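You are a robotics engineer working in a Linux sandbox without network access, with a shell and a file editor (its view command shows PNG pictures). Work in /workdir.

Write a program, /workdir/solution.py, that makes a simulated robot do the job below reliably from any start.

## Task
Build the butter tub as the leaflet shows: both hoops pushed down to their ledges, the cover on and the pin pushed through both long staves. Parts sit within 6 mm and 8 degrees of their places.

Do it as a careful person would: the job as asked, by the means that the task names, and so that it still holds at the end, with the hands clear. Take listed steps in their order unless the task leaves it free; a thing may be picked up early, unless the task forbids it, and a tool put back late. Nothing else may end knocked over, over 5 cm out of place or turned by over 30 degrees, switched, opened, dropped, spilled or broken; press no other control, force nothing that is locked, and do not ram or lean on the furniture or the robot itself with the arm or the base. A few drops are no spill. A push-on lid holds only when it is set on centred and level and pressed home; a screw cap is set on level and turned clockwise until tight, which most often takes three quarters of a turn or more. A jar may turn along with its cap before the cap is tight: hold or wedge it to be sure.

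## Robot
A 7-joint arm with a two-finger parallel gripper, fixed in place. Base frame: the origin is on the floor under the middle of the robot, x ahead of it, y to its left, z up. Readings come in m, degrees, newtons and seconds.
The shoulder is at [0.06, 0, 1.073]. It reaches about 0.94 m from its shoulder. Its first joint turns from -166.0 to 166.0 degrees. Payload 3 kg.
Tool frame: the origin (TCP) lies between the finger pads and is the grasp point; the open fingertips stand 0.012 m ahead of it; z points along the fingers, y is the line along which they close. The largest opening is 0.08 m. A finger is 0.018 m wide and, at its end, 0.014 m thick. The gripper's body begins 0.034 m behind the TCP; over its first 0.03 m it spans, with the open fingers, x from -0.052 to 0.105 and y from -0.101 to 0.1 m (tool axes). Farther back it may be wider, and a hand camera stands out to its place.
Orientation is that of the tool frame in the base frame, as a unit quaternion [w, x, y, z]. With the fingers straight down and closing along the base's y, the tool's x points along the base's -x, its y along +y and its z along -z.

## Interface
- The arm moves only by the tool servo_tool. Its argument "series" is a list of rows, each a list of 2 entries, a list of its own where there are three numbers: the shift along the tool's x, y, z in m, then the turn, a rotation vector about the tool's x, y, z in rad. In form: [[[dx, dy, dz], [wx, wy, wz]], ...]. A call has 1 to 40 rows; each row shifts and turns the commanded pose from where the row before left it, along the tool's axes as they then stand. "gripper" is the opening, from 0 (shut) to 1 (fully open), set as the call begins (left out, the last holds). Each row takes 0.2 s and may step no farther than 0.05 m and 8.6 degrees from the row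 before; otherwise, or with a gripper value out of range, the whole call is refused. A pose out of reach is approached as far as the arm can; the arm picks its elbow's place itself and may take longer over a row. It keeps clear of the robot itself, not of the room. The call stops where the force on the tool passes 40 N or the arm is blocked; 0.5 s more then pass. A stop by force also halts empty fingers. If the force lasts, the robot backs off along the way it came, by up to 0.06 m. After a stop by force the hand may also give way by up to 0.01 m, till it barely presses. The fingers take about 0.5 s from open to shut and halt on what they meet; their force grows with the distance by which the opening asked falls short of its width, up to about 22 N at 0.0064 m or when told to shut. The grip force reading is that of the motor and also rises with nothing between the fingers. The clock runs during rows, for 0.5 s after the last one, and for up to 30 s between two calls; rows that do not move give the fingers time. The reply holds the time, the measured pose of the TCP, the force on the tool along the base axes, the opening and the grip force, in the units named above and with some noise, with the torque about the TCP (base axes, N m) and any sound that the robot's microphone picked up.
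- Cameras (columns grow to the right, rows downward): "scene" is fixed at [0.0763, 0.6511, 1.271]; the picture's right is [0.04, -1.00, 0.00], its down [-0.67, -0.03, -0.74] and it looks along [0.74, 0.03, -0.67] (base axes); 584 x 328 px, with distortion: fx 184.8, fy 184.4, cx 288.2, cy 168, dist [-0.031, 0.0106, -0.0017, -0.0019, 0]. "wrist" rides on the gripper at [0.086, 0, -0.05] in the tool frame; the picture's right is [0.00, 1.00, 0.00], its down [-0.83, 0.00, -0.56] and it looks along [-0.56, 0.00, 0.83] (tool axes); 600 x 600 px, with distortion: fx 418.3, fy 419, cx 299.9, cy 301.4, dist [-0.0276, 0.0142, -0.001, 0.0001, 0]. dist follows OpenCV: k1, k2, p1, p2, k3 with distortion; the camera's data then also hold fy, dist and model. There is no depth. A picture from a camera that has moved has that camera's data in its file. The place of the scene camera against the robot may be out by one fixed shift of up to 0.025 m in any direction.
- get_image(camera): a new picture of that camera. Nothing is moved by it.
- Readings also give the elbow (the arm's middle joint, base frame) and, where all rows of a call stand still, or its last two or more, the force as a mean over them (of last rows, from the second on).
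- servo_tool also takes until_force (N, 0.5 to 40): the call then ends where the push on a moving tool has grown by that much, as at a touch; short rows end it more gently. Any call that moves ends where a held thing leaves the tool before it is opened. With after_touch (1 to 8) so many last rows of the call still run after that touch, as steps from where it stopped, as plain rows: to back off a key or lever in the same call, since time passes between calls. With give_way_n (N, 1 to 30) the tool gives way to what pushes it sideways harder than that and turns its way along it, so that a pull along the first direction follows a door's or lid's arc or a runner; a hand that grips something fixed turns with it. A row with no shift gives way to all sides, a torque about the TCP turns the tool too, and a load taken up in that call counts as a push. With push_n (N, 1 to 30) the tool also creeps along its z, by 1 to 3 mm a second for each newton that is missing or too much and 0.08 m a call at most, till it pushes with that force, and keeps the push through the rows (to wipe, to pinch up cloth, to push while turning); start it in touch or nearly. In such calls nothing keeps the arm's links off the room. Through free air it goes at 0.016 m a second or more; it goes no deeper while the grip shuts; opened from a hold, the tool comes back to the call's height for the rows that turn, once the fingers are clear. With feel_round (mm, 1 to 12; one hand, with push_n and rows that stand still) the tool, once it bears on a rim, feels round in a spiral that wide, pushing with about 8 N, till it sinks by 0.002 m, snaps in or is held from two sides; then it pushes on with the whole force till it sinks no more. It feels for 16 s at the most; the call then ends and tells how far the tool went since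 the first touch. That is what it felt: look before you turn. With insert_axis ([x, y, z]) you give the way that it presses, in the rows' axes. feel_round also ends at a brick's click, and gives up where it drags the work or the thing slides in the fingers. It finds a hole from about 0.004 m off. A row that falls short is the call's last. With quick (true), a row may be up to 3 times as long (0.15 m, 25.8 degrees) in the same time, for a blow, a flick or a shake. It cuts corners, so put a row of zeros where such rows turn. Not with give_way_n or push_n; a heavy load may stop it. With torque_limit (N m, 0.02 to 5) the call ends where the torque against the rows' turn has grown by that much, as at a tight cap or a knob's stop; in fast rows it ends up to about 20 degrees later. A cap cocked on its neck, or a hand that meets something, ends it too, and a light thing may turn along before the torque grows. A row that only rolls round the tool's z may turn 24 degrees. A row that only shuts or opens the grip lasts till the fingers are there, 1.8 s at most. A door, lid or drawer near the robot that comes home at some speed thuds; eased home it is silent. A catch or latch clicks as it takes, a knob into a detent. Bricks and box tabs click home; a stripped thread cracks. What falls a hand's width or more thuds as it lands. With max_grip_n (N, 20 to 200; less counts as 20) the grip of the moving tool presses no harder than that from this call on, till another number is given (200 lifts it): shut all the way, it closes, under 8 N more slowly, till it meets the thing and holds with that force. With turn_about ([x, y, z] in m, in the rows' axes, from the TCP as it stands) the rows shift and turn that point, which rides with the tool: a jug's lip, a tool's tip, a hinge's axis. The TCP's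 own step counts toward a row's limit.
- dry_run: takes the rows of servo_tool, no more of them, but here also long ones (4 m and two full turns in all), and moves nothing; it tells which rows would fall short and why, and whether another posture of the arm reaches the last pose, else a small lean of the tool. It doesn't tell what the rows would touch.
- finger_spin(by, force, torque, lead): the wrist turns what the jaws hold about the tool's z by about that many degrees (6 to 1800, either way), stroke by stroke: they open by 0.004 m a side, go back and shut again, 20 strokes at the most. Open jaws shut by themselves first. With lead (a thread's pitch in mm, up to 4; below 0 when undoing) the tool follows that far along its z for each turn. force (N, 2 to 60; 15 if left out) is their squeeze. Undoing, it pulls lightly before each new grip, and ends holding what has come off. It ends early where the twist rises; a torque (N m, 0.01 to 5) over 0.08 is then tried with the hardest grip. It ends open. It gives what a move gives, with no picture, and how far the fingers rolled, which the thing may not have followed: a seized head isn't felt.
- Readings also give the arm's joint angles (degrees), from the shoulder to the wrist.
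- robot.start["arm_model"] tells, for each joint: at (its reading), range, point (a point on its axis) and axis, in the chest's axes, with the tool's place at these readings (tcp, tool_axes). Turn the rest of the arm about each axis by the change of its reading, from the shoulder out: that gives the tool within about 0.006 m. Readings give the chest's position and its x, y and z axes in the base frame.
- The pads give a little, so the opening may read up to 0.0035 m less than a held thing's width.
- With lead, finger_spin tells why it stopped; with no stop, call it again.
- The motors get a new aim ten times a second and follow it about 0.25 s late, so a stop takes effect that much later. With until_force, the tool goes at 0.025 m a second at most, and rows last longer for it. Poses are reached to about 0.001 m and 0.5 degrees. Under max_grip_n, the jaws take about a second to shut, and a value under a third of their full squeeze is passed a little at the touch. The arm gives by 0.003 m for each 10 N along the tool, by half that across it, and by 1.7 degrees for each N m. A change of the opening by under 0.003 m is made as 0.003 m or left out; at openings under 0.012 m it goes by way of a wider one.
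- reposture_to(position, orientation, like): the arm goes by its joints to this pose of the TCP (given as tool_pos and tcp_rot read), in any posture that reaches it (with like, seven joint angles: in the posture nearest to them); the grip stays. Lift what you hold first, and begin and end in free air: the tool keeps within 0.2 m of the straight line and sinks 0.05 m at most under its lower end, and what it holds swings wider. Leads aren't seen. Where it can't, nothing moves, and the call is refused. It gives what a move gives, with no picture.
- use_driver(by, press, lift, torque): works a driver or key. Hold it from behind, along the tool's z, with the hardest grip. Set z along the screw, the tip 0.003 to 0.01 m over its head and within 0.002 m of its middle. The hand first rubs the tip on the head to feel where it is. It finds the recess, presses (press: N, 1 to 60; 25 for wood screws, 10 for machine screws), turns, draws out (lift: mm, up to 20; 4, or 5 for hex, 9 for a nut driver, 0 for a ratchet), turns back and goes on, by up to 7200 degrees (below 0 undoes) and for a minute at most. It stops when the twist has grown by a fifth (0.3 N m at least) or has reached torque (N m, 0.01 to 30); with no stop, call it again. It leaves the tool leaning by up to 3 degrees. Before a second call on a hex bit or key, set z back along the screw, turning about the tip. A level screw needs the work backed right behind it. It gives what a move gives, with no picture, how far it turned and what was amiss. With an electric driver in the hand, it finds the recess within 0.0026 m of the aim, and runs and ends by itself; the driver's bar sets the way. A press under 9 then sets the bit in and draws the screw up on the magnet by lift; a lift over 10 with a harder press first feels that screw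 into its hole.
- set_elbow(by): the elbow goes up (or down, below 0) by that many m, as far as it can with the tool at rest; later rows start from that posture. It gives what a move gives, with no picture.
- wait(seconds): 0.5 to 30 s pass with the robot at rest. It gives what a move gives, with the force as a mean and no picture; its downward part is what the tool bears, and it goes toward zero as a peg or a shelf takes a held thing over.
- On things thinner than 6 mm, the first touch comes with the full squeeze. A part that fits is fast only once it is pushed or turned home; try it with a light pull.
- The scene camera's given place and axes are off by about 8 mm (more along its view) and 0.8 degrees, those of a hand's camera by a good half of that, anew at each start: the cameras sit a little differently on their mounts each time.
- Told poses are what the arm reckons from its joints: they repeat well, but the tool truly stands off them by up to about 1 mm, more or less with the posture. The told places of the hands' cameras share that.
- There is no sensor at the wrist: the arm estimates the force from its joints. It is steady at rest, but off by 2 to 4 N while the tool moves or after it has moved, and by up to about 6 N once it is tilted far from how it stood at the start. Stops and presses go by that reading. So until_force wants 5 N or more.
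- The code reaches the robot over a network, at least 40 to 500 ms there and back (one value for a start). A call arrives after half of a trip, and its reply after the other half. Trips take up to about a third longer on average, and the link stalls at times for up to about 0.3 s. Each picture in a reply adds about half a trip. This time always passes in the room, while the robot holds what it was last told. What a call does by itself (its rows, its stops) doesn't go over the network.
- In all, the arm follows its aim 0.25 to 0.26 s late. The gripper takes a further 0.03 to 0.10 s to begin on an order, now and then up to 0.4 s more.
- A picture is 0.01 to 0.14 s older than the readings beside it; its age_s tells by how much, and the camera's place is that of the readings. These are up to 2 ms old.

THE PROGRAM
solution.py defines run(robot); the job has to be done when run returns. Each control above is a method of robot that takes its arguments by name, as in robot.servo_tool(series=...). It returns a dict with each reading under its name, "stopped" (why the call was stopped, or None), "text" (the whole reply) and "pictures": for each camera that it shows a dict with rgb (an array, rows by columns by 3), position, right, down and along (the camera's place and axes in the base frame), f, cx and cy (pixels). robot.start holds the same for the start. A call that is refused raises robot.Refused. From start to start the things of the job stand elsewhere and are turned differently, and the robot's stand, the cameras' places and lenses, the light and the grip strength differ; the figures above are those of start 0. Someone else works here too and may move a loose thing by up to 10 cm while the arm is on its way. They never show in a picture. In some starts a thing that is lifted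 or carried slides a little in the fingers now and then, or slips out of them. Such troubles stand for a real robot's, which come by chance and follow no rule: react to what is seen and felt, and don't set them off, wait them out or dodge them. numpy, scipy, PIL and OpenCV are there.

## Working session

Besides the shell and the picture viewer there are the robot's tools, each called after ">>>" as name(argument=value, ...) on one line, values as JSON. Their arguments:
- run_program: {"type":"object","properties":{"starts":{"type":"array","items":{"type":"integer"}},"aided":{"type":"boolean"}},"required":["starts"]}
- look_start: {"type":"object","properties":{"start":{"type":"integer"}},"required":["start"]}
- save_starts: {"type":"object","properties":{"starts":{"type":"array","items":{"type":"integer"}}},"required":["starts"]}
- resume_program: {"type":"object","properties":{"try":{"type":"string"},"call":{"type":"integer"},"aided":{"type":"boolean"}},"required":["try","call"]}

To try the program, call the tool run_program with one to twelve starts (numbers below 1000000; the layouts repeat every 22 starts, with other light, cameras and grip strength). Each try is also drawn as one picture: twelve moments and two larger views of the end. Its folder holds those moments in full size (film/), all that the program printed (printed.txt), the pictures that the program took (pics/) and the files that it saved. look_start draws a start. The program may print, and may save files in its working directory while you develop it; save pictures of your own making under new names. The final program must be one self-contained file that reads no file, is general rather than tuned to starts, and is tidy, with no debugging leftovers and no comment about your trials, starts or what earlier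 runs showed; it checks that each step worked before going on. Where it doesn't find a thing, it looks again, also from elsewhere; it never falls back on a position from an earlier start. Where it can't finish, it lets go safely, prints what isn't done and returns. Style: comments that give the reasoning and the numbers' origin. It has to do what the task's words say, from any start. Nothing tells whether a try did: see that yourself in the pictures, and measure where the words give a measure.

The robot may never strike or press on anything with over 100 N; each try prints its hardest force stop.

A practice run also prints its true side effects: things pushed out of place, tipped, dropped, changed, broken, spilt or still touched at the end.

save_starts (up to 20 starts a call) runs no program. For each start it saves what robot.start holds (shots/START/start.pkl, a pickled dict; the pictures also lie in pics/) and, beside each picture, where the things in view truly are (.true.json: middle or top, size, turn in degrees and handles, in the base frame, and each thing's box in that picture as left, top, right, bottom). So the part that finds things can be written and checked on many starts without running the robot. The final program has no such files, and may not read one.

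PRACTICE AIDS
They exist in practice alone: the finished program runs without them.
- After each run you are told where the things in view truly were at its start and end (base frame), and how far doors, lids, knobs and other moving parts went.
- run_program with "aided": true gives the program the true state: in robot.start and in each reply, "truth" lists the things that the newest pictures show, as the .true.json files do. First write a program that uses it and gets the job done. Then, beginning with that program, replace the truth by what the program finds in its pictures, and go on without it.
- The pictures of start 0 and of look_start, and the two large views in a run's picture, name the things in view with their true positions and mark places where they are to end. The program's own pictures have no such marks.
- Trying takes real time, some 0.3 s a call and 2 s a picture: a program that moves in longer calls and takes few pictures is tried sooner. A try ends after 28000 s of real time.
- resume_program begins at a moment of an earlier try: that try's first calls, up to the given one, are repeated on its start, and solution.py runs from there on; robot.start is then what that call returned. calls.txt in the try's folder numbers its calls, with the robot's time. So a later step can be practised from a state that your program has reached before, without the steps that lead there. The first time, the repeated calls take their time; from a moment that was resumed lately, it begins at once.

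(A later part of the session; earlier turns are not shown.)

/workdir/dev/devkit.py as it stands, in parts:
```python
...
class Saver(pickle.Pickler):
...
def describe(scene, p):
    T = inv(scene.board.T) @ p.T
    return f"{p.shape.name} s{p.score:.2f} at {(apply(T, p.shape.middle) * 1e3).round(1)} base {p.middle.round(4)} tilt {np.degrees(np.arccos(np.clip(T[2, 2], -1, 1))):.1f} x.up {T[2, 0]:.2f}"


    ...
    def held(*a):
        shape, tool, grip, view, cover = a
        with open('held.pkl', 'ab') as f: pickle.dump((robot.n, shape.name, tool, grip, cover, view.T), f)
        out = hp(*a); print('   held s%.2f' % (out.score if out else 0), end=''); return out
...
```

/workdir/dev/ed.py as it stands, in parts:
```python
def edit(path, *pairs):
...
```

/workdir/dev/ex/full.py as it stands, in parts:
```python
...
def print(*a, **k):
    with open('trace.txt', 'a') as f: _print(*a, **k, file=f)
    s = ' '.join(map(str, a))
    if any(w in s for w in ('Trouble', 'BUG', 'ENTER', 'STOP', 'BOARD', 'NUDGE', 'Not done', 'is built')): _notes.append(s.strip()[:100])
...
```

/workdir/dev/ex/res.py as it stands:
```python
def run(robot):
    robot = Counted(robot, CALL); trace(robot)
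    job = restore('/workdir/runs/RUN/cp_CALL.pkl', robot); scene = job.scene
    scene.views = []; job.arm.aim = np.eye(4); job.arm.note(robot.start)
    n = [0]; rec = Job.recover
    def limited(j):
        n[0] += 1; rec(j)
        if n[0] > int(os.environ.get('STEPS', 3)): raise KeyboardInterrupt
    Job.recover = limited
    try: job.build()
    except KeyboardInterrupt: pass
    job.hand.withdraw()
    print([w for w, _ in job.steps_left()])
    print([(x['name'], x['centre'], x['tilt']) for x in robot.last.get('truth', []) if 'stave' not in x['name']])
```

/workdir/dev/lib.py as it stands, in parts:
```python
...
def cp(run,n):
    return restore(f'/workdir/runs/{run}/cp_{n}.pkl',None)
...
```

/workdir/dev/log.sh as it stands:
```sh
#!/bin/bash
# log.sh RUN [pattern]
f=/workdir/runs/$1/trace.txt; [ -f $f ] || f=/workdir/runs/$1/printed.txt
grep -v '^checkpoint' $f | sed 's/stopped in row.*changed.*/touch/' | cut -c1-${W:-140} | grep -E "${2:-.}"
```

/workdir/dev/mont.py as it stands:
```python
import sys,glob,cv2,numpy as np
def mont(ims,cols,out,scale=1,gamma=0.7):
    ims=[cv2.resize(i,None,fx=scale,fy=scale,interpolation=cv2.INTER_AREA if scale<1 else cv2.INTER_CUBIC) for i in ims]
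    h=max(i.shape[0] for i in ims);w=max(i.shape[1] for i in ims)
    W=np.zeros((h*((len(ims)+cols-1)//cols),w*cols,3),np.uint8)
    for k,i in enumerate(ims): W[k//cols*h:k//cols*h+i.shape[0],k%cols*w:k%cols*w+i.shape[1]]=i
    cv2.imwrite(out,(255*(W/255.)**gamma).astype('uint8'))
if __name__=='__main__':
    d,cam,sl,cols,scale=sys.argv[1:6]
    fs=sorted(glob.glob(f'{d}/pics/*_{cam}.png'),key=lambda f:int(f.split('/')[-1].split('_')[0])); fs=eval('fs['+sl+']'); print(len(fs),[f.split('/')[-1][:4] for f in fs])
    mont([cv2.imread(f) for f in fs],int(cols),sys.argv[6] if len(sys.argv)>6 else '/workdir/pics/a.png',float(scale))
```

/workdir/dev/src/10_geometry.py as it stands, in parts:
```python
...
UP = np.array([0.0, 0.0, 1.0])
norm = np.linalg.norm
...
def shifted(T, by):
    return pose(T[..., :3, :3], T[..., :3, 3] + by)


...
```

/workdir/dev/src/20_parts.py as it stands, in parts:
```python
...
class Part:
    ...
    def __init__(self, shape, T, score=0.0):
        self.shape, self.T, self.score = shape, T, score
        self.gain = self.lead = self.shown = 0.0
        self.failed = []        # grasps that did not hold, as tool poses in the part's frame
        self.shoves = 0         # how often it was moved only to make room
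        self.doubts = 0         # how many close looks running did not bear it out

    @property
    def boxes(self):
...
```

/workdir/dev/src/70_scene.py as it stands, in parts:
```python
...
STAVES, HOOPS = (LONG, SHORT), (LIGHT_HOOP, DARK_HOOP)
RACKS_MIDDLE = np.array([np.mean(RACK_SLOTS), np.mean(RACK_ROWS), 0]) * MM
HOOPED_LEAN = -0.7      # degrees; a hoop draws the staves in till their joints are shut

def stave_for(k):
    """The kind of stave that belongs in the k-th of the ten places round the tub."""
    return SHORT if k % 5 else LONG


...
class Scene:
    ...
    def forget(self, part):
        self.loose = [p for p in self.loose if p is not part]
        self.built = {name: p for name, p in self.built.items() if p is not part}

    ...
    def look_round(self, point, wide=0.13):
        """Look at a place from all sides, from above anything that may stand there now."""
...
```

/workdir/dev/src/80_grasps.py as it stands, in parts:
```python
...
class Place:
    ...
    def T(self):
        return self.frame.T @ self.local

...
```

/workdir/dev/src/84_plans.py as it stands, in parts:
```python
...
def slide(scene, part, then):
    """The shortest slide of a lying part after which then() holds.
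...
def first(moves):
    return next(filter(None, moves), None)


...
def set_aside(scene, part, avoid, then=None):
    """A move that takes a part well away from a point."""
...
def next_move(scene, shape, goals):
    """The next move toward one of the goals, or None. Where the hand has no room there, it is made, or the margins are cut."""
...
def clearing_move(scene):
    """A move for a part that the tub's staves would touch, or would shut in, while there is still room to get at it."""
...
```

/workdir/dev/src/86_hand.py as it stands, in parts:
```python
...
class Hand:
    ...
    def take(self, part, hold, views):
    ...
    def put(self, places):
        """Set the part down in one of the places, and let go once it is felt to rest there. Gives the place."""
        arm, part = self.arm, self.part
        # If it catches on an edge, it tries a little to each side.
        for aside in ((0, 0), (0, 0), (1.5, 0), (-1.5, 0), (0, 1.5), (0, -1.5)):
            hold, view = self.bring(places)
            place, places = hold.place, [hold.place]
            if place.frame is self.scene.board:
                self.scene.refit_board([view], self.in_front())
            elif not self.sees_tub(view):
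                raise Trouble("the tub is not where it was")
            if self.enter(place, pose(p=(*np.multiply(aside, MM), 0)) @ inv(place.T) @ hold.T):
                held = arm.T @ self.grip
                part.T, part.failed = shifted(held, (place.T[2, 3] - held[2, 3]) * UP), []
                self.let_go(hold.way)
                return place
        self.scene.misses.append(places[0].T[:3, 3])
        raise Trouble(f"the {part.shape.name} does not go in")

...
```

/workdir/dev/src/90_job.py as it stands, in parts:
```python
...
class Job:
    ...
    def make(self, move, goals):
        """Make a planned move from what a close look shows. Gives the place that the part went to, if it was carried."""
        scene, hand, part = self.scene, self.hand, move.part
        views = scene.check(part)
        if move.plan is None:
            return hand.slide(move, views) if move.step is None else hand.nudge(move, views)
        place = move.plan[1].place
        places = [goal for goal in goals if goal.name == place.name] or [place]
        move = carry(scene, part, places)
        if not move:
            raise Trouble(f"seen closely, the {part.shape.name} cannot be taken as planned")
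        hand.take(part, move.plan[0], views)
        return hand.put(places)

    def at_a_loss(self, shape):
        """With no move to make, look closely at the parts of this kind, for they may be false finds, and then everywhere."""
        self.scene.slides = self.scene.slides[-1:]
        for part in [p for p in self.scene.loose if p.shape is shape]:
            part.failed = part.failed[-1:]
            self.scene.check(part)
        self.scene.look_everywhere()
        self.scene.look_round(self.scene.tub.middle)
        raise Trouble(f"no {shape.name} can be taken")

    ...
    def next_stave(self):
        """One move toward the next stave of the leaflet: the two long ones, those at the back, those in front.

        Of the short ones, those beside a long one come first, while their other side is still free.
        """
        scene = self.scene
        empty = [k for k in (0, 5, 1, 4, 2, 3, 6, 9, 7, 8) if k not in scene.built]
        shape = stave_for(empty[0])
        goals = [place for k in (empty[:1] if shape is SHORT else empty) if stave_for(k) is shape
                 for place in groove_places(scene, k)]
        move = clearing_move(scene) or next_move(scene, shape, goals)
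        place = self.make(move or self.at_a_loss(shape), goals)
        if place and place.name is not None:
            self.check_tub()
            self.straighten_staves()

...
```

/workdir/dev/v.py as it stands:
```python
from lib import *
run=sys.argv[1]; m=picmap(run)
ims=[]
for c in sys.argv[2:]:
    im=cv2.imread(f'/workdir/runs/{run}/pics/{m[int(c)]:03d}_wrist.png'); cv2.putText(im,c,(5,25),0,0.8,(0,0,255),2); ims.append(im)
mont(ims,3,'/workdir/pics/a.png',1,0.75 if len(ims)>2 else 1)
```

>>> resume_program(try="049_start284", call=612, aided=true)

```text
start 284: the program ran to its end; ended at 1181 s after 136 calls; force stops 0; side effects: none; picture: runs/050_start284/film.png
truly, at the start (base frame, m): long stave middle [0.092, 0.757, 0.729], turned 2.0 degrees; short stave middle [0.363, 0.332, 0.792], turned -72.0 degrees; short stave middle [0.331, 0.426, 0.792], turned 119.0 degrees; short stave middle [0.185, 0.579, 0.792], turned -58.0 degrees; short stave middle [0.072, 0.649, 0.735], turned 135.0 degrees; long stave middle [-0.037, 0.55, 0.727], turned -134.0 degrees; short stave middle [0.154, 0.759, 0.734], turned 157.0 degrees; short stave middle [0.27, 0.678, 0.736], turned 88.0 degrees; short stave middle [0.255, 0.505, 0.737], turned 136.0 degrees; short stave middle [0.305, 0.378, 0.792], turned 79.0 degrees; light hoop middle [0.594, 0.29, 0.738], turned -45.0 degrees; dark hoop middle [0.67, 0.013, 0.738], turned 96.0 degrees; tub cover middle [0.803, 0.129, 0.745], turned -50.0 degrees; locking pin middle [0.33, 0.292, 0.747], turned -45.0 degrees; tub bottom middle [0.453, 0.396, 0.744], turned -45.0 degrees; stave board middle [0.417, 0.361, 0.736], turned -45.0 degrees
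truly, at the end (base frame, m): long stave middle [0.496, 0.351, 0.825], turned -45.0 degrees; short stave middle [0.516, 0.384, 0.798], turned -9.0 degrees; short stave middle [0.443, 0.456, 0.797], turned 99.0 degrees; short stave middle [0.512, 0.424, 0.798], turned 27.0 degrees; short stave middle [0.48, 0.449, 0.797], turned 63.0 degrees; long stave middle [0.408, 0.438, 0.825], turned 135.0 degrees; short stave middle [0.388, 0.405, 0.798], turned 171.0 degrees; short stave middle [0.27, 0.677, 0.736], turned 88.0 degrees; short stave middle [0.307, 0.548, 0.792], turned 135.0 degrees; short stave middle [0.455, 0.401, 0.789], turned 23.0 degrees; light hoop middle [0.594, 0.29, 0.738], turned -45.0 degrees; dark hoop middle [0.67, 0.013, 0.738], turned 96.0 degrees; tub cover middle [0.803, 0.129, 0.745], turned -50.0 degrees; locking pin middle [0.33, 0.292, 0.747], turned -45.0 degrees; stave board middle [0.417, 0.361, 0.736], turned -45.0 degrees; tub bottom middle [0.452, 0.394, 0.744], turned -45.0 degrees
 -0. -0.]
  TUB doubt [2] 0:0.75(-1.2,1.0) 1:0.70(3.5,0.5) 2:0.70(-0.4,0.3) 3:0.52(-0.7,0.2) 4:0.55(-1.3,0.2) 5:0.70(-1.2,0.3) 6:0.77(4.9,0.3)
   tub True s0.60 [-0.1 -0.   0. ] [0.  0.  0.1]
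   tub True s0.63 [-0.  0.  0.] [-0.  0. -0.]
  TUB doubt [] 0:0.79(-1.0,1.0) 1:0.76(3.6,0.4) 2:0.40(3.0,-1.3) 3:0.41(-6.5,-2.7) 4:0.58(-1.3,-0.4) 5:0.70(-1.3,0.3) 6:0.63(4.8,0.3)
   update light hoop True s0.68 6 [ 0.1  0.1 -0. ] [-0.  0. -0.]
   update short stave True s0.67 3 [-0.5 -0.2  0.4] [-0.   0.3  0.2]
   update pin True s0.71 6 [-0.4  0.   0.1] [0.  0.2 1.2]
[671 t1024 c9] SEARCH 7 missing {} strays 0 UNSEEN [] UNTRUE []
  STRAIGHTEN 3 [ 2.4 -2.4 -0.5] [ 0.1 -4.7  2. ]
checkpoint 677  t=1043 cpu=9
[677 t1043 c20] MOVE short stave (-217,-63,6) up [1.   0.   0.01] -> slide 0 (-139,-78,7) cinf
   update short stave True s0.85 2 [ 0.5 -0.  -0.2] [-0.  -0.3  0.4]
   glance [0.2 0.  0.3]
   feel short 7.8 F [-0.2  0.7  2.5] stopped in row 12: the force on the tool changed b
   feel short 3.6 F [-3.5  4.9 11.9] None
   update short stave True s0.79 2 [0.1 0.5 3.1] [-0.9  0.1 -0.2]
checkpoint 701  t=1091 cpu=21
[701 t1091 c27] MOVE short stave (-142,-77,7) up [1. 0. 0.] -> None (290,-75,7) c3.4
   update short stave True s0.79 2 [ 0.  0. -0.] [ 0. -0. -0.]
  take w42 at [21.  0. 30.] way [-0.79  0.   -0.62] down -0.79 shallow
   glance [-0.2 -0.1  0. ]
   held s0.57   [712 t1111 c28] in hand gap 41.0 True [-0.2  0.2  0.2] [ 0.4 -0.2 -0.1]
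   held s0.70   [717 t1118 c28] in hand gap 40.8 True [-1.2 -0.8  0.4] [-0.1  1.9 -0.1]
   feel short 3.7 F [-1.1  5.2  3.3] stopped in row 15: the force on the tool changed b
checkpoint 720  t=1127 cpu=28
[720 t1127 c33] MOVE short stave (289,-75,7) up [ 1. -0. -0.] -> None (-210,5,63) c2.5
   update short stave True s0.79 2 [-0.4  0.4  0.3] [-0.   0.2 -0.1]
  take w40 at [16.  0. 70.] way [-0.94  0.   -0.34] down -0.94 
   glance [ 0.1 -0.2 -0.1]
   held s0.74   [739 t1156 c34] in hand gap 39.1 True [ 0.3  0.2 -0.2] [-0.2  0.1  0.4]
   held s0.70   [744 t1167 c34] in hand gap 39.1 True [ 0.2 -0.5 -0.2] [ 0.1 -0.1  0.1]
checkpoint 747  t=1176 cpu=34
['the staves', 'putting the light hoop on', 'pushing the light hoop down', 'putting the dark hoop on', 'pushing the dark hoop down', 'putting the cover on', 'putting the pin on']
[('light hoop', [0.594, 0.29, 0.738], 0), ('dark hoop', [0.67, 0.013, 0.738], 0), ('tub cover', [0.803, 0.129, 0.745], 11), ('locking pin', [0.33, 0.292, 0.747], 0), ('tub bottom', [0.452, 0.394, 0.744], 0)]
```

```bash
cd /workdir/dev; W=200 ./log.sh 050_start284 | head -30; python v.py 050_start284 $(grep get_image ../runs/050_start284/calls.txt | awk '$1>640 && $1<672 {printf "%s ",$1}' | cut -d' ' -f1-6)
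```

```text
[612 t943 c2] MOVE short stave (-210,5,63) up [0. 0. 1.] -> 6 (-51,-40,67) c2.6
   update short stave True s0.83 2 [ 0.1 -0.5 -0.4] [-0.1  0.1  0.2]
  take w8 at [  4.   8. 121.] way [ 0.  0. -1.] down -1.00 
   glance [ 0.1 -0.1 -0.1]
   held s0.67   [629 t966 c3] in hand gap 7.1 True [-0.5 -0.2  0.4] [-0.1  0.3 -1.1]
   held s0.65   [635 t975 c4] in hand gap 7.0 True [-0.8  0.9 -0.5] [ 0.9  0.3 -0.4]
   tub True s0.50 [0.2 0.  0. ] [ 0.  0. -0.]
   feel short 4.5 F [1.6 2.6 0. ] touch
   tub True s0.50 [-0.2 -0.   0. ] [ 0.   0.  -0.2]
   tub True s0.59 [0. 0. 0.] [ 0. -0. -0.]
  TUB doubt [2] 0:0.75(-1.2,1.0) 1:0.70(3.5,0.5) 2:0.70(-0.4,0.3) 3:0.52(-0.7,0.2) 4:0.55(-1.3,0.2) 5:0.70(-1.2,0.3) 6:0.77(4.9,0.3)
   tub True s0.60 [-0.1 -0.   0. ] [0.  0.  0.1]
   tub True s0.63 [-0.  0.  0.] [-0.  0. -0.]
  TUB doubt [] 0:0.79(-1.0,1.0) 1:0.76(3.6,0.4) 2:0.40(3.0,-1.3) 3:0.41(-6.5,-2.7) 4:0.58(-1.3,-0.4) 5:0.70(-1.3,0.3) 6:0.63(4.8,0.3)
   update light hoop True s0.68 6 [ 0.1  0.1 -0. ] [-0.  0. -0.]
   update short stave True s0.67 3 [-0.5 -0.2  0.4] [-0.   0.3  0.2]
   update pin True s0.71 6 [-0.4  0.   0.1] [0.  0.2 1.2]
[671 t1024 c9] SEARCH 7 missing {} strays 0 UNSEEN [] UNTRUE []
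  STRAIGHTEN 3 [ 2.4 -2.4 -0.5] [ 0.1 -4.7  2. ]
[677 t1043 c20] MOVE short stave (-217,-63,6) up [1.   0.   0.01] -> slide 0 (-139,-78,7) cinf
   update short stave True s0.85 2 [ 0.5 -0.  -0.2] [-0.  -0.3  0.4]
   glance [0.2 0.  0.3]
   feel short 7.8 F [-0.2  0.7  2.5] touch
   feel short 3.6 F [-3.5  4.9 11.9] None
   update short stave True s0.79 2 [0.1 0.5 3.1] [-0.9  0.1 -0.2]
[701 t1091 c27] MOVE short stave (-142,-77,7) up [1. 0. 0.] -> None (290,-75,7) c3.4
   update short stave True s0.79 2 [ 0.  0. -0.] [ 0. -0. -0.]
  take w42 at [21.  0. 30.] way [-0.79  0.   -0.62] down -0.79 shallow
   glance [-0.2 -0.1  0. ]
   held s0.57   [712 t1111 c28] in hand gap 41.0 True [-0.2  0.2  0.2] [ 0.4 -0.2 -0.1]
```

View /workdir/pics/a.png

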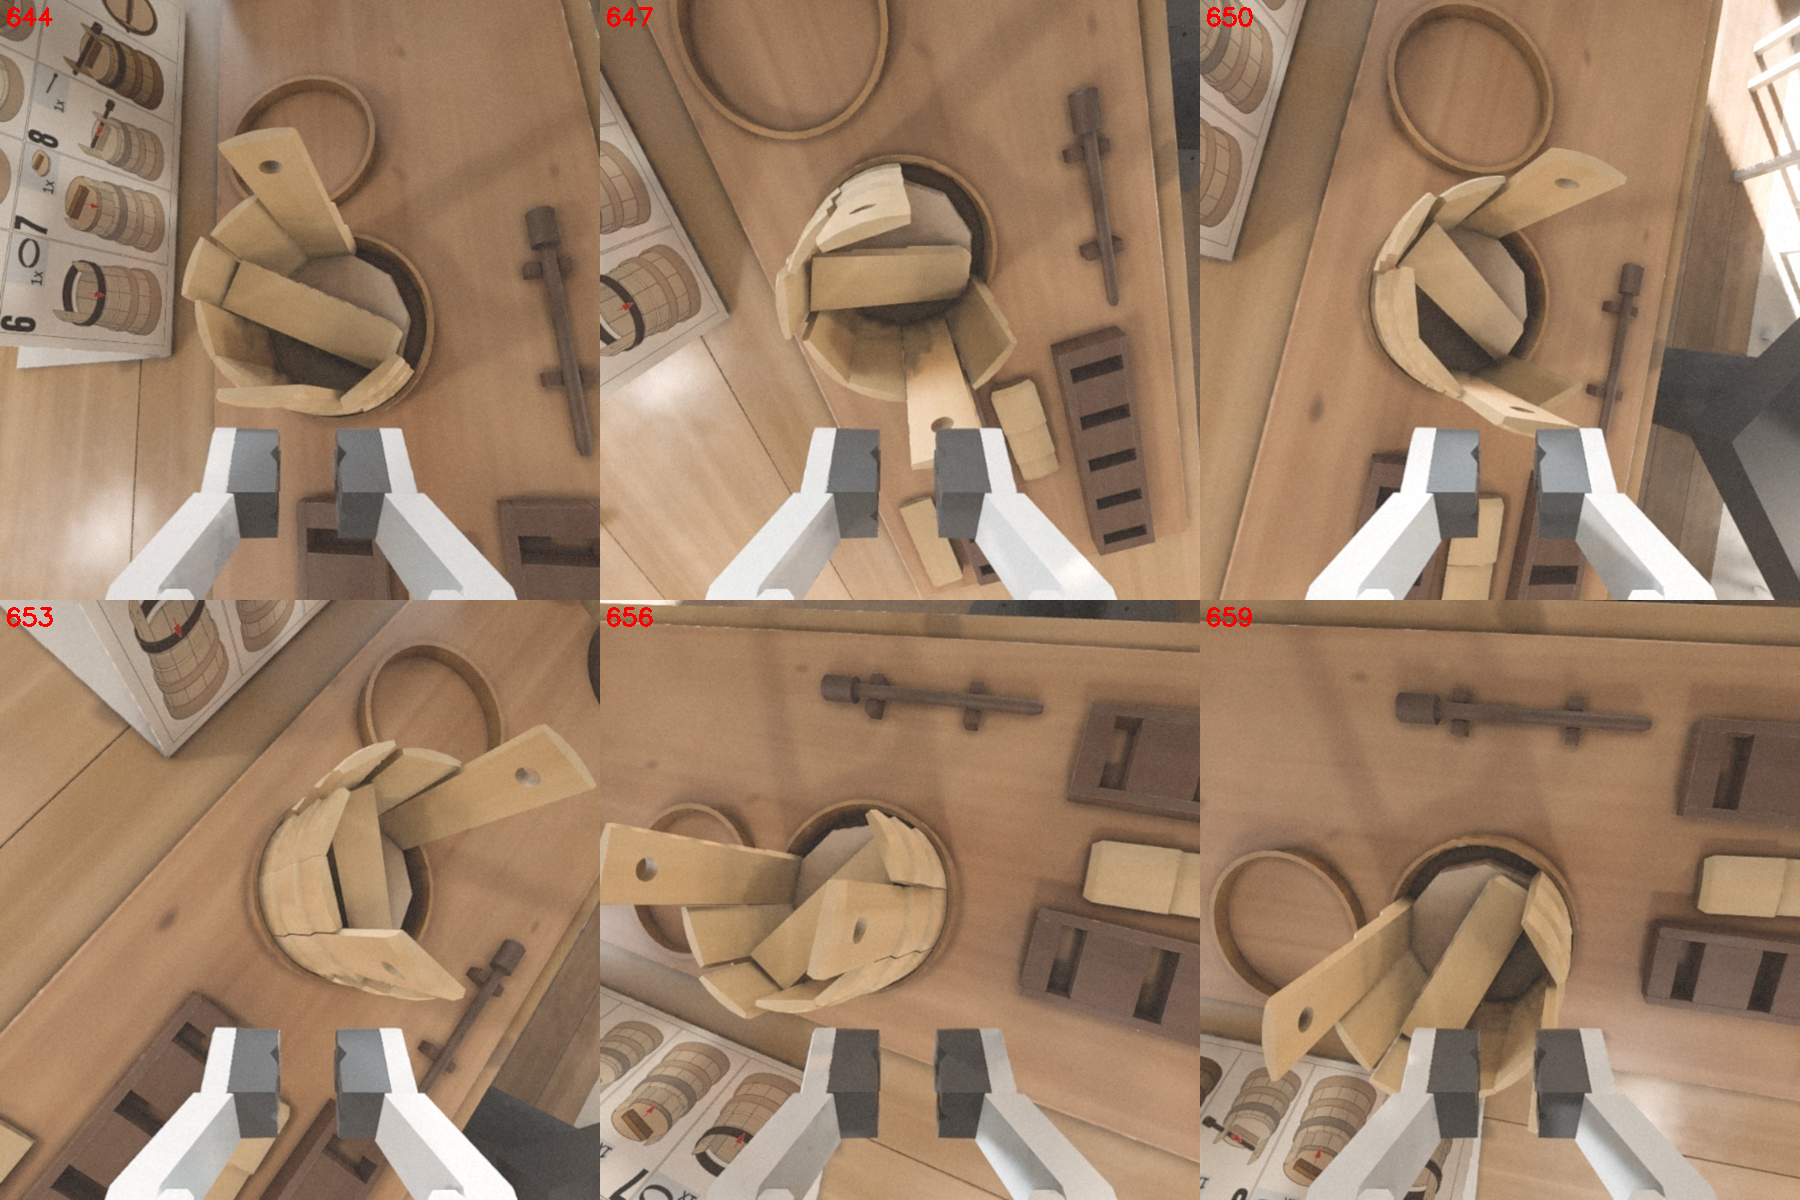

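```bash
cd /workdir/dev; sed -n '100,324p' src/80_grasps.py
```

```text
        table.append((tip - 12 * way, way, (1, 0, 0), 5.1, 0.02 * abs(lean) / DEG, family, False))
    return table


def cover_grasps():
    table = []
    for x, lean in product((0, -12, 12, -24, 24), np.array([0, -15, 15, -30, 30, -45, 45]) * DEG):
        way = rot(1, lean) @ -UP
        tip = np.array([x, 0, 19.5 + 9 * abs(np.sin(lean))])
        table.append((tip - 12 * way, way, (0, 1, 0), 16, 0.01 * abs(x) + 0.015 * abs(lean) / DEG, len(table), False))
    return table


def pin_grasps():
    """By the head, to push it home, best with the hand leaning so that the camera looks ahead; by the shaft, to lay it elsewhere."""
    table = []
    for family, ((z, width), angle) in enumerate(product(((160, 19.8), (125, 10), (90, 10), (55, 10)), (45, 52, 60, 75, 90, 110, 130))):
        sin, cos = np.sin(angle * DEG), np.cos(angle * DEG)
        way = np.array([sin, 0, -cos])
        for bite in (3, 5, 8, 11):
            tcp = z * UP - (12 * sin + 9 * abs(cos) - bite) / sin * way
            table.append((tcp, way, (0, 1, 0), width, 0.9 * np.exp(-bite / 3) + 0.008 * abs(angle - 50), family, bite < 7))
    return table


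@lru_cache(maxsize=None)
def grasps_of(shape, rolls=()):
    if shape in STAVES:
        table = edge_grasps(shape, 0.0) + face_grasps(shape)
        for k, roll in enumerate(rolls, 1):
            table += [(*row[:5], row[5] + 2000 * k, row[6]) for row in edge_grasps(shape, roll * DEG)]
        return grasps_from(shape, table)
    return grasps_from(shape, cover_grasps() if shape is COVER else pin_grasps() if shape is PIN else hoop_grasps(shape))


def grasps_for(part):
    """A lying stave also gets grasps with a more level closing line, so that both fingers can get low.

    Far out, the hand may have to lean across the stave to reach it at all.
    """
    x, y, z = part.T[2, :3]
    if part.shape not in STAVES or abs(z) > 0.9 or abs(y) > abs(x):
        return grasps_of(part.shape)
    level = int(round(np.clip(np.arctan(y / x) / DEG, -20, 20)))
    rolls = {roll for roll in (level, level - np.sign(level) * 4, level - np.sign(level) * 8)
             if roll * level > 0 and (roll == level or abs(roll) > 3)}
    if out_from_shoulder(part.middle) > 0.76:
        rolls |= {-10, -5, 5, 10}
    return grasps_of(part.shape, tuple(sorted(rolls)))


def alike(shape, T):
    """The poses in which the part looks the same."""
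    if shape in STAVES:
        return [T]
    if shape is PIN:        # its x points down, or nearly
        T = pose(axes(T[:3, 2], (1e-3, 0, -1)), T[:3, 3])
        return [T @ pose(rot(2, angle * DEG)) for angle in (0, -25, 25, -50, 50)]
    count = 2 if shape is COVER else 24
    return [T @ pose(rot(2, 2 * np.pi * k / count)) for k in range(count)]


def hand_room(tools, hands, obstacles):
    """For each tool pose, how much more room than they need the fingers and the rest of the hand have."""
    boxes = hands @ np.swapaxes(tools[:, None, :3, :3], -1, -2)
    boxes[..., 3, :] += tools[:, None, :3, 3]
    boxes[..., 4, :] = hands[..., 4, :]
    room = gaps(boxes, obstacles, 0.016)
    return np.minimum(room[:, :6].min(1) - FINGER_ROOM, (room[:, 6:].min(1) - BODY_ROOM) / 3)


class Hold:
    """The hand on a part at one pose: the way by which it comes or goes empty, and the way that it goes laden."""

    def __init__(self, T, grasps, k, way, laden, cost, squeeze):
        self.T, self.index, self.way, self.laden, self.cost = T, k, way, laden, cost
        self.link_room = LINK_ROOM - 2 * squeeze
        self.grasp, self.width, self.shallow = grasps.T[k], grasps.width[k], grasps.shallow[k]
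        self.place = self.q_empty = self.q_laden = None

    def check(self, obstacles):
        """Find the best posture from which the arm can go both ways, and add its cost where that is highest."""
        tool, least = self.T @ self.grasp, np.inf
        for q in few_postures(tool):
            if posture_cost(q) > least - 0.15:
                break
            ways = []
            for offsets in ([self.way], self.laden):
                stops = [tool] + [shifted(tool, offset) for offset in offsets]
                ways.append(follow(q, np.concatenate([between(a, b, 0.025, 1) for a, b in zip(stops, stops[1:])])))
            if all(way is not None for way in ways):
                run = np.concatenate([[q]] + ways)
                if posture_cost(run).max() < least and gaps(link_boxes(run), obstacles).min() > self.link_room:
                    least, self.q_empty, self.q_laden = posture_cost(run).max(), ways[0][-1], ways[1][-1]
        self.cost += least


def holds(T, grasps, play, laden, obstacles, squeeze=0.0):
    """The grasps of a part at T that leave the hand room, also on its way; laden lists offsets, the nearest first.

    Once a part is in the hand there is no choice of grasp, and the hand may squeeze by more closely.
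    """
    tools, hands = T @ grasps.T, grown(grasps.hands(play), -squeeze)
    live = np.flatnonzero((tools[:, 2, 2] < 0.1) & in_reach(tools))
    room = np.full(len(tools), -1.0)
    room[live] = hand_room(tools[live], hands[live], obstacles)
    live = np.flatnonzero(room > 0)
    live = live[np.lexsort((grasps.cost[live], grasps.family[live]))]
    live = live[np.unique(grasps.family[live], return_index=True)[1]]
    for start, end in zip([np.zeros(3)] + laden, laden):
        for share in (0.4, 1):
            live = live[hand_room(shifted(tools[live], start + share * (end - start)), hands[live], obstacles) > 0]
    found = []
    back = -tools[:, :3, 2]
    rising = unit(UP - tools[:, 2:3, 1] * tools[:, :3, 1])
    for way in (back, unit(back + rising), rising):
        along = room[live]
        for distance in (0.008, 0.02, 0.035, STAND_OFF):
            along = np.minimum(along, hand_room(shifted(tools[live], distance * way[live]), hands[live], obstacles))
        found += [Hold(T, grasps, k, STAND_OFF * way[k], laden, 0.9 * np.exp(-r / (1.3 * MM)), squeeze)
                  for k, r in zip(live, along) if r > 0]
        live = live[along <= 0]
    return found


def way_out(part, others):
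    """A straight way by which the part comes free of the others, as near to straight up as can be, or None."""
    if part.shape is PIN and clash(part, [p for p in others if p.shape is LONG]):
        return 0.16 * part.T[:3, 2]
    fixed = solid(others)
    ways = [UP] + [rot(2, a * DEG) @ rot(1, e * DEG) @ UP for e in (20, 45, 70) for a in range(0, 360, 45)]
    if abs(part.T[2, 2]) > 0.9:
        ways.insert(0, part.T[:3, 2] * np.sign(part.T[2, 2]))
    least = min(gaps(placed(part.T, part.shape.core), fixed).min(), 0) - 0.5 * MM
    for way in ways:
        steps = np.arange(3, 61, 3)[:, None] * MM * way
        if gaps(placed(shifted(part.T, steps), part.shape.core), fixed).min() > least:
            return 0.06 * way
    return None


@dataclass(eq=False)
class Place:
    """Where a part may go, and how it gets there."""

    frame: Part                 # the tub or the board
    local: np.ndarray           # the part's pose in that frame
    offsets: list               # the offsets in that frame by which it comes, the last first
    cost: float = 0.0
    name: object = None
    slack: float = 4 * MM       # how far short of its place the part may be let go
    beyond: float = 4 * MM      # how far past its place it may go in search of a touch
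    guided: float = 0.0         # from how near its place on the part finds the rest of its way by itself
    force: float = 6.0          # the push at which it ends; the arm cannot feel less
    watched: bool = False       # whether the hand stops to look at each of the offsets
    hidden: float = 0.0         # from how near its place on the part is too hidden to be measured in the fingers
    squeeze: float = 0.0        # by how much the hand's margins are cut
    lying: bool = False         # whether the part may as well be let go a little higher

    @property
    def T(self):
        return self.frame.T @ self.local

    @property
    def entry(self):
        return [self.frame.T[:3, :3] @ offset for offset in self.offsets]


def drops(shape, grasps, places, obstacles, squeeze=0.0):
    """The holds in which the hand can bring a part to one of the places and let go."""
    found = []
    for place in places:
        for T in alike(shape, shifted(place.T, place.lying * squeeze * UP)):
            for hold in holds(T, grasps, RELEASE, place.entry, obstacles, max(squeeze, place.squeeze)):
                hold.place = place
                hold.cost += place.cost
                found.append(hold)
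    return found


def cheapest(sides, obstacles):
    """One hold from each list, all with the same grasp, of least cost; postures are sought only for hopeful ones."""
    def hope(hold):
        return hold.cost + 0.1 * (hold.q_empty is None)

    groups = {}
    for k, side in enumerate(sides):
        for hold in sorted(side, key=hope):
            groups.setdefault(hold.index, [[] for _ in sides])[k].append(hold)
    groups = [group for group in groups.values() if all(group)]
    for _ in range(500 * bool(groups)):
        group = min(groups, key=lambda g: sum(hope(side[0]) for side in g))
        if any(side[0].cost == np.inf for side in group):
            break
        fresh = [side for side in group if side[0].q_empty is None]
        if not fresh:
            return [side[0] for side in group]
        fresh[0][0].check(obstacles)
        fresh[0].sort(key=hope)
    done = [[min(side, key=lambda h: np.inf if h.q_empty is None else h.cost) for side in group] for group in groups]
    done = [pair for pair in done if all(hold.q_empty is not None for hold in pair)]
    return min(done, key=total_cost, default=None)


def total_cost(plan):
    return sum(hold.cost for hold in plan) if plan else np.inf


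def picks(part, others, obstacles):
    """The holds in which the hand can take the part and lift it free, and the grasps that they index."""
    lift = way_out(part, others)
    grasps = grasps_for(part)
    found = [] if lift is None else [hold for T in alike(part.shape, part.T)
                                     for hold in holds(T, grasps, PLAY, [lift], obstacles)]
    used, indices = np.unique([hold.index for hold in found], return_inverse=True)
    grasps = grasps[used.astype(int)]
    grasps.family = np.arange(len(grasps))
    for hold, index in zip(found, indices):
        hold.index = index
        hold.cost += grasps.cost[index]
        # A grasp like one that has failed is put back; after two failures it is left out.
        likeness = sum(np.exp(-np.dot(apart(part.T @ failed, hold.T @ hold.grasp), (1 / 0.02, 1 / (40 * DEG))))
                       for failed in part.failed)
        hold.cost += 1.5 * likeness if likeness < 1.6 else np.inf
    return [hold for hold in found if hold.cost < np.inf], grasps
```

```bash
cd /workdir/dev; cat > t4.py <<'EOF'
from lib import *
run='050_start284'
j=cp(run,677); s=j.scene
for p in s.loose: print(describe(s,p))
trap=[p for p in s.loose if norm((p.middle-s.tub.middle)[:2])<0.06][0]
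for it in range(8):
    t=time.time()
    m=first(set_aside(s,p,s.tub.middle) for p in [trap]+[s.built[k] for k in (8,7,9,6,3,2,4,1,5,0) if k in s.built])
    print(round(time.time()-t,1), m and (describe(s,m.part),[k for k,p in s.built.items() if p is m.part],m.plan[0].width,m.plan[0].laden))
    if not m or m.part is trap: break
    s.forget(m.part); s.loose.append(m.part); m.part.T=m.end
EOF
python t4.py
```

```text
light hoop s0.68 at [174.8  25.2   8.3] base [0.594  0.2906 0.738 ] tilt 0.1 x.up 0.00
dark hoop s0.69 at [ 425.  -116.7    8.5] base [0.6706 0.0133 0.7381] tilt 0.2 x.up 0.00
cover s0.80 at [435.9  59.1  14.8] base [0.8026 0.13   0.7444] tilt 11.0 x.up 0.19
short stave s0.67 at [-217.4  -62.6    6.4] base [0.2544 0.5057 0.7361] tilt 89.7 x.up 1.00
short stave s0.67 at [-328.4   69.8    6.1] base [0.2696 0.6778 0.7359] tilt 93.9 x.up -0.99
pin s0.71 at [ -14.4 -159.8   17. ] base [0.3294 0.2934 0.7466] tilt 90.0 x.up -0.97
short stave s0.74 at [-2.2  5.9 59.1] base [0.4551 0.402  0.7888] tilt 62.6 x.up -0.89
1.4 ('short stave s0.63 at [-52.4 -39.9  67.4] base [0.3872 0.4052 0.7971] tilt 2.0 x.up -0.04', [6], np.float64(0.0384), [array([-0.0021,  0.0003,  0.06  ])])
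0.9 ('short stave s0.41 at [-18.8  59.3  67.4] base [0.4812 0.4515 0.7971] tilt 0.7 x.up -0.01', [3], np.float64(0.008), [array([0.0003, 0.0007, 0.06  ])])
0.9 ('short stave s0.40 at [21.9 59.  67.4] base [0.5096 0.4225 0.7971] tilt 2.0 x.up -0.03', [2], np.float64(0.008), [array([0.0019, 0.001 , 0.06  ])])
0.8 ('short stave s0.58 at [-48.9  35.5  67.4] base [0.443  0.456  0.7971] tilt 0.0 x.up -0.00', [4], np.float64(0.008), [array([0.  , 0.  , 0.06])])
0.7 ('short stave s0.76 at [52.6 36.7 67.4] base [0.5156 0.385  0.7971] tilt 2.0 x.up -0.03', [1], np.float64(0.008), [array([ 0.0021, -0.0003,  0.06  ])])
0.3 ('short stave s0.74 at [-2.2  5.9 59.1] base [0.4551 0.402  0.7888] tilt 62.6 x.up -0.89', [], np.float64(0.0384), [array([0.  , 0.  , 0.06])])
```

```bash
cd /workdir/dev; cat > e1.py <<'EOF'
from ed import edit
edit('src/20_parts.py',
("""        self.doubts = 0         # how many close looks running did not bear it out
""","""        self.doubts = 0         # how many close looks running did not bear it out
        self.stuck = False      # whether no move was found for it where it lies
"""))
edit('src/70_scene.py',
("""HOOPED_LEAN =""","""# The staves' places in the leaflet's order: the two long ones, those at the back, those in front.
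# Of the short ones, those beside a long one come first, while their other side is still free.
ORDER = (0, 5, 1, 4, 2, 3, 6, 9, 7, 8)
HOOPED_LEAN ="""))
edit('src/86_hand.py',
("part.T, part.failed = shifted(held, (place.T[2, 3] - held[2, 3]) * UP), []","part.T, part.failed, part.stuck = shifted(held, (place.T[2, 3] - held[2, 3]) * UP), [], False"))
s=open('src/84_plans.py').read()
open('src/84_plans.py','w').write(s.rstrip('\n')+'''


def dismantling_move(scene):
    """A move for a stave that has fallen into the tub or is shut in by it. Till there is one, the tub's staves go back to the racks."""
    middle = scene.tub.middle
    for part in scene.loose:
        if part.shape in STAVES and norm((part.middle - middle)[:2]) < (0.2 if part.stuck else 0.07):
            return (set_aside(scene, part, middle) or part.stuck and slide(scene, part, partial(carry, scene, part, None))
                    or first(set_aside(scene, scene.built[k], middle) for k in ORDER[::-1] if k in scene.built))
    return None
''')
edit('src/90_job.py',
('''        hand.take(part, move.plan[0], views)
''','''        scene.forget(part)      # if it stood in the tub, its place is empty from now on
        scene.loose.append(part)
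        hand.take(part, move.plan[0], views)
'''),
("            part.failed = part.failed[-1:]\n","            part.failed, part.stuck = part.failed[-1:], True\n"),
(('        """One move toward the next stave of','        shape = stave_for(empty[0])'),'''        """One move toward the next stave of the leaflet."""
        scene = self.scene
        empty = [k for k in ORDER if k not in scene.built]
'''),
('''        move = clearing_move(scene) or next_move(scene, shape, goals)
        place = self.make(move or self.at_a_loss(shape), goals)
        if place and place.name is not None:
''','''        move = clearing_move(scene) or dismantling_move(scene) or next_move(scene, shape, goals) or self.at_a_loss(shape)
        from_tub = move.part in scene.built.values()
        place = self.make(move, goals)
        if from_tub:        # a fallen stave may have leaned on it
            scene.look_round(scene.tub.middle)
        elif place and place.name is not None:
'''))
EOF
python e1.py; cat devkit.py | sed -n 30,60p; sed -i 's/os.environ.get(.STEPS., 3)/9/' ex/res.py; sed -i "s/^    scene.views = \[\]; job/    for p in scene.parts(): p.__dict__.setdefault('stuck', False)\n    scene.views = []; job/" ex/res.py; cat ex/res.py;  python build.py ex/res.py 050_start284 677
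```

```text
        if isinstance(o, Shape) and o.name in SH: return ('shape', o.name)
        if isinstance(o, Counted): return ('robot', '')
        if isinstance(o, View): return ('view', '')
        if isinstance(o, type) and o.__name__ in globals() and globals()[o.__name__] is o and o.__module__ == Shape.__module__: return ('class', o.__name__)


def checkpoint(obj, robot, name=''):
    with open(f'cp_{robot.n}.pkl', 'wb') as f:
        Saver(f, 2).dump(obj)
    print('checkpoint', robot.n, name, 't=%.0f' % robot.last['clock'], 'cpu=%.0f' % time.process_time())


def restore(path, robot):
    class Loader(pickle.Unpickler):
        def persistent_load(self, k):
            return {'shape': lambda: SH[k[1]], 'robot': lambda: robot, 'view': lambda: None, 'class': lambda: globals()[k[1]]}[k[0]]()
    job = Loader(open(path, 'rb')).load()
    for k, v in (('phantoms', []), ('rounds', 0), ('misses', []), ('slides', [])): job.scene.__dict__.setdefault(k, v)
    job.scene.slides = [x if isinstance(x, tuple) else (np.eye(4), x) for x in job.scene.slides]
    for p in job.scene.parts():
        for k, v in (('doubts', 0), ('slides', [])): p.__dict__.setdefault(k, v)
    if 'mount' in job.arm.__dict__:
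        job.arm.calibration = c = job.arm.__dict__.pop('mount'); c.mount, c.joints = c.offset, np.zeros(7); job.arm.error = np.eye(4)
    return job


def describe(scene, p):
    T = inv(scene.board.T) @ p.T
    return f"{p.shape.name} s{p.score:.2f} at {(apply(T, p.shape.middle) * 1e3).round(1)} base {p.middle.round(4)} tilt {np.degrees(np.arccos(np.clip(T[2, 2], -1, 1))):.1f} x.up {T[2, 0]:.2f}"


def run(robot):
    robot = Counted(robot, CALL); trace(robot)
    job = restore('/workdir/runs/RUN/cp_CALL.pkl', robot); scene = job.scene
    for p in scene.parts(): p.__dict__.setdefault('stuck', False)
    scene.views = []; job.arm.aim = np.eye(4); job.arm.note(robot.start)
    n = [0]; rec = Job.recover
    def limited(j):
        n[0] += 1; rec(j)
        if n[0] > int(9): raise KeyboardInterrupt
    Job.recover = limited
    try: job.build()
    except KeyboardInterrupt: pass
    job.hand.withdraw()
    print([w for w, _ in job.steps_left()])
    print([(x['name'], x['centre'], x['tilt']) for x in robot.last.get('truth', []) if 'stave' not in x['name']])
```

>>> resume_program(try="050_start284", call=677, aided=true)

```text
start 284: the program ran to its end; ended at 1510 s after 295 calls; force stops 0; side effects: none; picture: runs/051_start284/film.png
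truly, at the start (base frame, m): long stave middle [0.092, 0.757, 0.729], turned 2.0 degrees; short stave middle [0.363, 0.332, 0.792], turned -72.0 degrees; short stave middle [0.331, 0.426, 0.792], turned 119.0 degrees; short stave middle [0.185, 0.579, 0.792], turned -58.0 degrees; short stave middle [0.072, 0.649, 0.735], turned 135.0 degrees; long stave middle [-0.037, 0.55, 0.727], turned -134.0 degrees; short stave middle [0.154, 0.759, 0.734], turned 157.0 degrees; short stave middle [0.27, 0.678, 0.736], turned 88.0 degrees; short stave middle [0.255, 0.505, 0.737], turned 136.0 degrees; short stave middle [0.305, 0.378, 0.792], turned 79.0 degrees; light hoop middle [0.594, 0.29, 0.738], turned -45.0 degrees; dark hoop middle [0.67, 0.013, 0.738], turned 96.0 degrees; tub cover middle [0.803, 0.129, 0.745], turned -50.0 degrees; locking pin middle [0.33, 0.292, 0.747], turned -45.0 degrees; tub bottom middle [0.453, 0.396, 0.744], turned -45.0 degrees; stave board middle [0.417, 0.361, 0.736], turned -45.0 degrees
truly, at the end (base frame, m): long stave middle [0.495, 0.351, 0.825], turned -45.0 degrees; short stave middle [0.512, 0.385, 0.797], turned -10.0 degrees; short stave middle [0.442, 0.455, 0.797], turned 98.0 degrees; short stave middle [0.507, 0.422, 0.797], turned 26.0 degrees; short stave middle [0.479, 0.449, 0.797], turned 62.0 degrees; long stave middle [0.407, 0.438, 0.825], turned 134.0 degrees; short stave middle [0.389, 0.404, 0.797], turned 172.0 degrees; short stave middle [0.27, 0.677, 0.736], turned 88.0 degrees; short stave middle [0.396, 0.366, 0.797], turned -153.0 degrees; short stave middle [0.459, 0.333, 0.797], turned -81.0 degrees; light hoop middle [0.594, 0.29, 0.738], turned -45.0 degrees; dark hoop middle [0.67, 0.013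, 0.738], turned 96.0 degrees; locking pin middle [0.33, 0.292, 0.747], turned -45.0 degrees; tub bottom middle [0.451, 0.394, 0.744], turned -45.0 degrees; stave board middle [0.417, 0.361, 0.736], turned -45.0 degrees; butter tub leaflet middle [0.778, 0.438, 0.853], turned -45.0 degrees
0.4  0.1]
   glance [-0.   0.  -0.1]
   feel short 7.2 F [1.  1.9 1.3] stopped in row 12: the force on the tool changed b
   feel short 4.3 F [-0.8  3.5 13.3] None
   update short stave True s0.80 2 [-0.4  0.4  1.7] [-0.6  0.2 -0.1]
checkpoint 892  t=1386 cpu=38
[892 t1386 c39] MOVE short stave (-140,-77,7) up [1. 0. 0.] -> None (290,-125,7) c3.7
   update short stave True s0.80 2 [-0. -0.  0.] [-0.  0.  0.]
  take w42 at [21.  0. 30.] way [-0.79  0.   -0.62] down -0.79 shallow
   glance [-0.1  0.   0.1]
   held s0.51   [903 t1401 c40] in hand gap 41.0 True [-0.4  0.1  0.2] [0.2 0.3 0.2]
   held s0.67   [908 t1408 c40] in hand gap 41.0 True [ 1.  -0.9  0.3] [-0.1 -0.7 -0.1]
   feel short 4.2 F [-1.5  1.7  2.7] stopped in row 15: the force on the tool changed b
checkpoint 911  t=1417 cpu=40
[911 t1417 c41] MOVE short stave (290,-125,7) up [ 1.  0. -0.] -> None (-320,5,62) c2.0
   update short stave True s0.73 2 [-0.2  0.8 -0.1] [0.  0.4 0.1]
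  take w38 at [ 17.   0. 117.] way [-0.79  0.   -0.62] down -0.79 shallow
   glance [-0.   0.2 -0. ]
   held s0.70   [928 t1438 c42] in hand gap 36.9 True [ 0.4  0.1 -0.3] [ 0.2 -0.1 -0.2]
   held s0.63   [933 t1447 c43] in hand gap 36.9 True [ 0.1  0.1 -0.1] [-0.1  0.1  0.1]
checkpoint 936  t=1455 cpu=43
[936 t1455 c43] MOVE short stave (-320,5,62) up [-0. -0.  1.] -> 7 (-19,-62,67) c0.6
   update short stave True s0.64 2 [ 0.4 -0.1 -0.2] [ 0.1 -0.4  0.1]
  take w11 at [ 6.  0. 96.] way [ 0.   -0.1  -0.99] down -0.99 
   glance [-0.5  0.2 -0.2]
   held s0.72   [957 t1482 c44] in hand gap 10.2 True [-0.6  0.4 -0.5] [-0.3  0.5 -0.3]
   held s0.70   [960 t1487 c45] in hand gap 10.2 True [-0.9 -0.8  0.4] [ 0.1  0.1 -0.2]
   tub True s0.63 [0.2 0.5 0. ] [-0.  0. -0.]
   feel short 3.9 F [2.2 1.7 1.6] stopped in row 26: the force on the tool changed b
   tub True s0.51 [-1.  -1.7 -0. ] [-0.   0.  -0.2]
   tub True s0.57 [-0.  0. -0.] [-0. -0. -0.]
  TUB doubt [] 0:0.76(-1.0,1.1) 1:0.72(-1.1,0.9) 2:0.70(-0.3,0.2) 3:0.53(-0.8,-0.2) 4:0.62(-1.3,-0.0) 5:0.70(-1.3,0.2) 6:0.58(-0.8,0.0) 7:0.51(-1.3,1.0) 9:0.60(-1.5,-0.9)
checkpoint 972  t=1509 cpu=45
['the staves', 'putting the light hoop on', 'pushing the light hoop down', 'putting the dark hoop on', 'pushing the dark hoop down', 'putting the cover on', 'putting the pin on']
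[('light hoop', [0.594, 0.29, 0.738], 0), ('dark hoop', [0.67, 0.013, 0.738], 0), ('tub cover', [0.803, 0.129, 0.745], 11), ('locking pin', [0.33, 0.292, 0.747], 0), ('tub bottom', [0.451, 0.394, 0.744], 0)]
```

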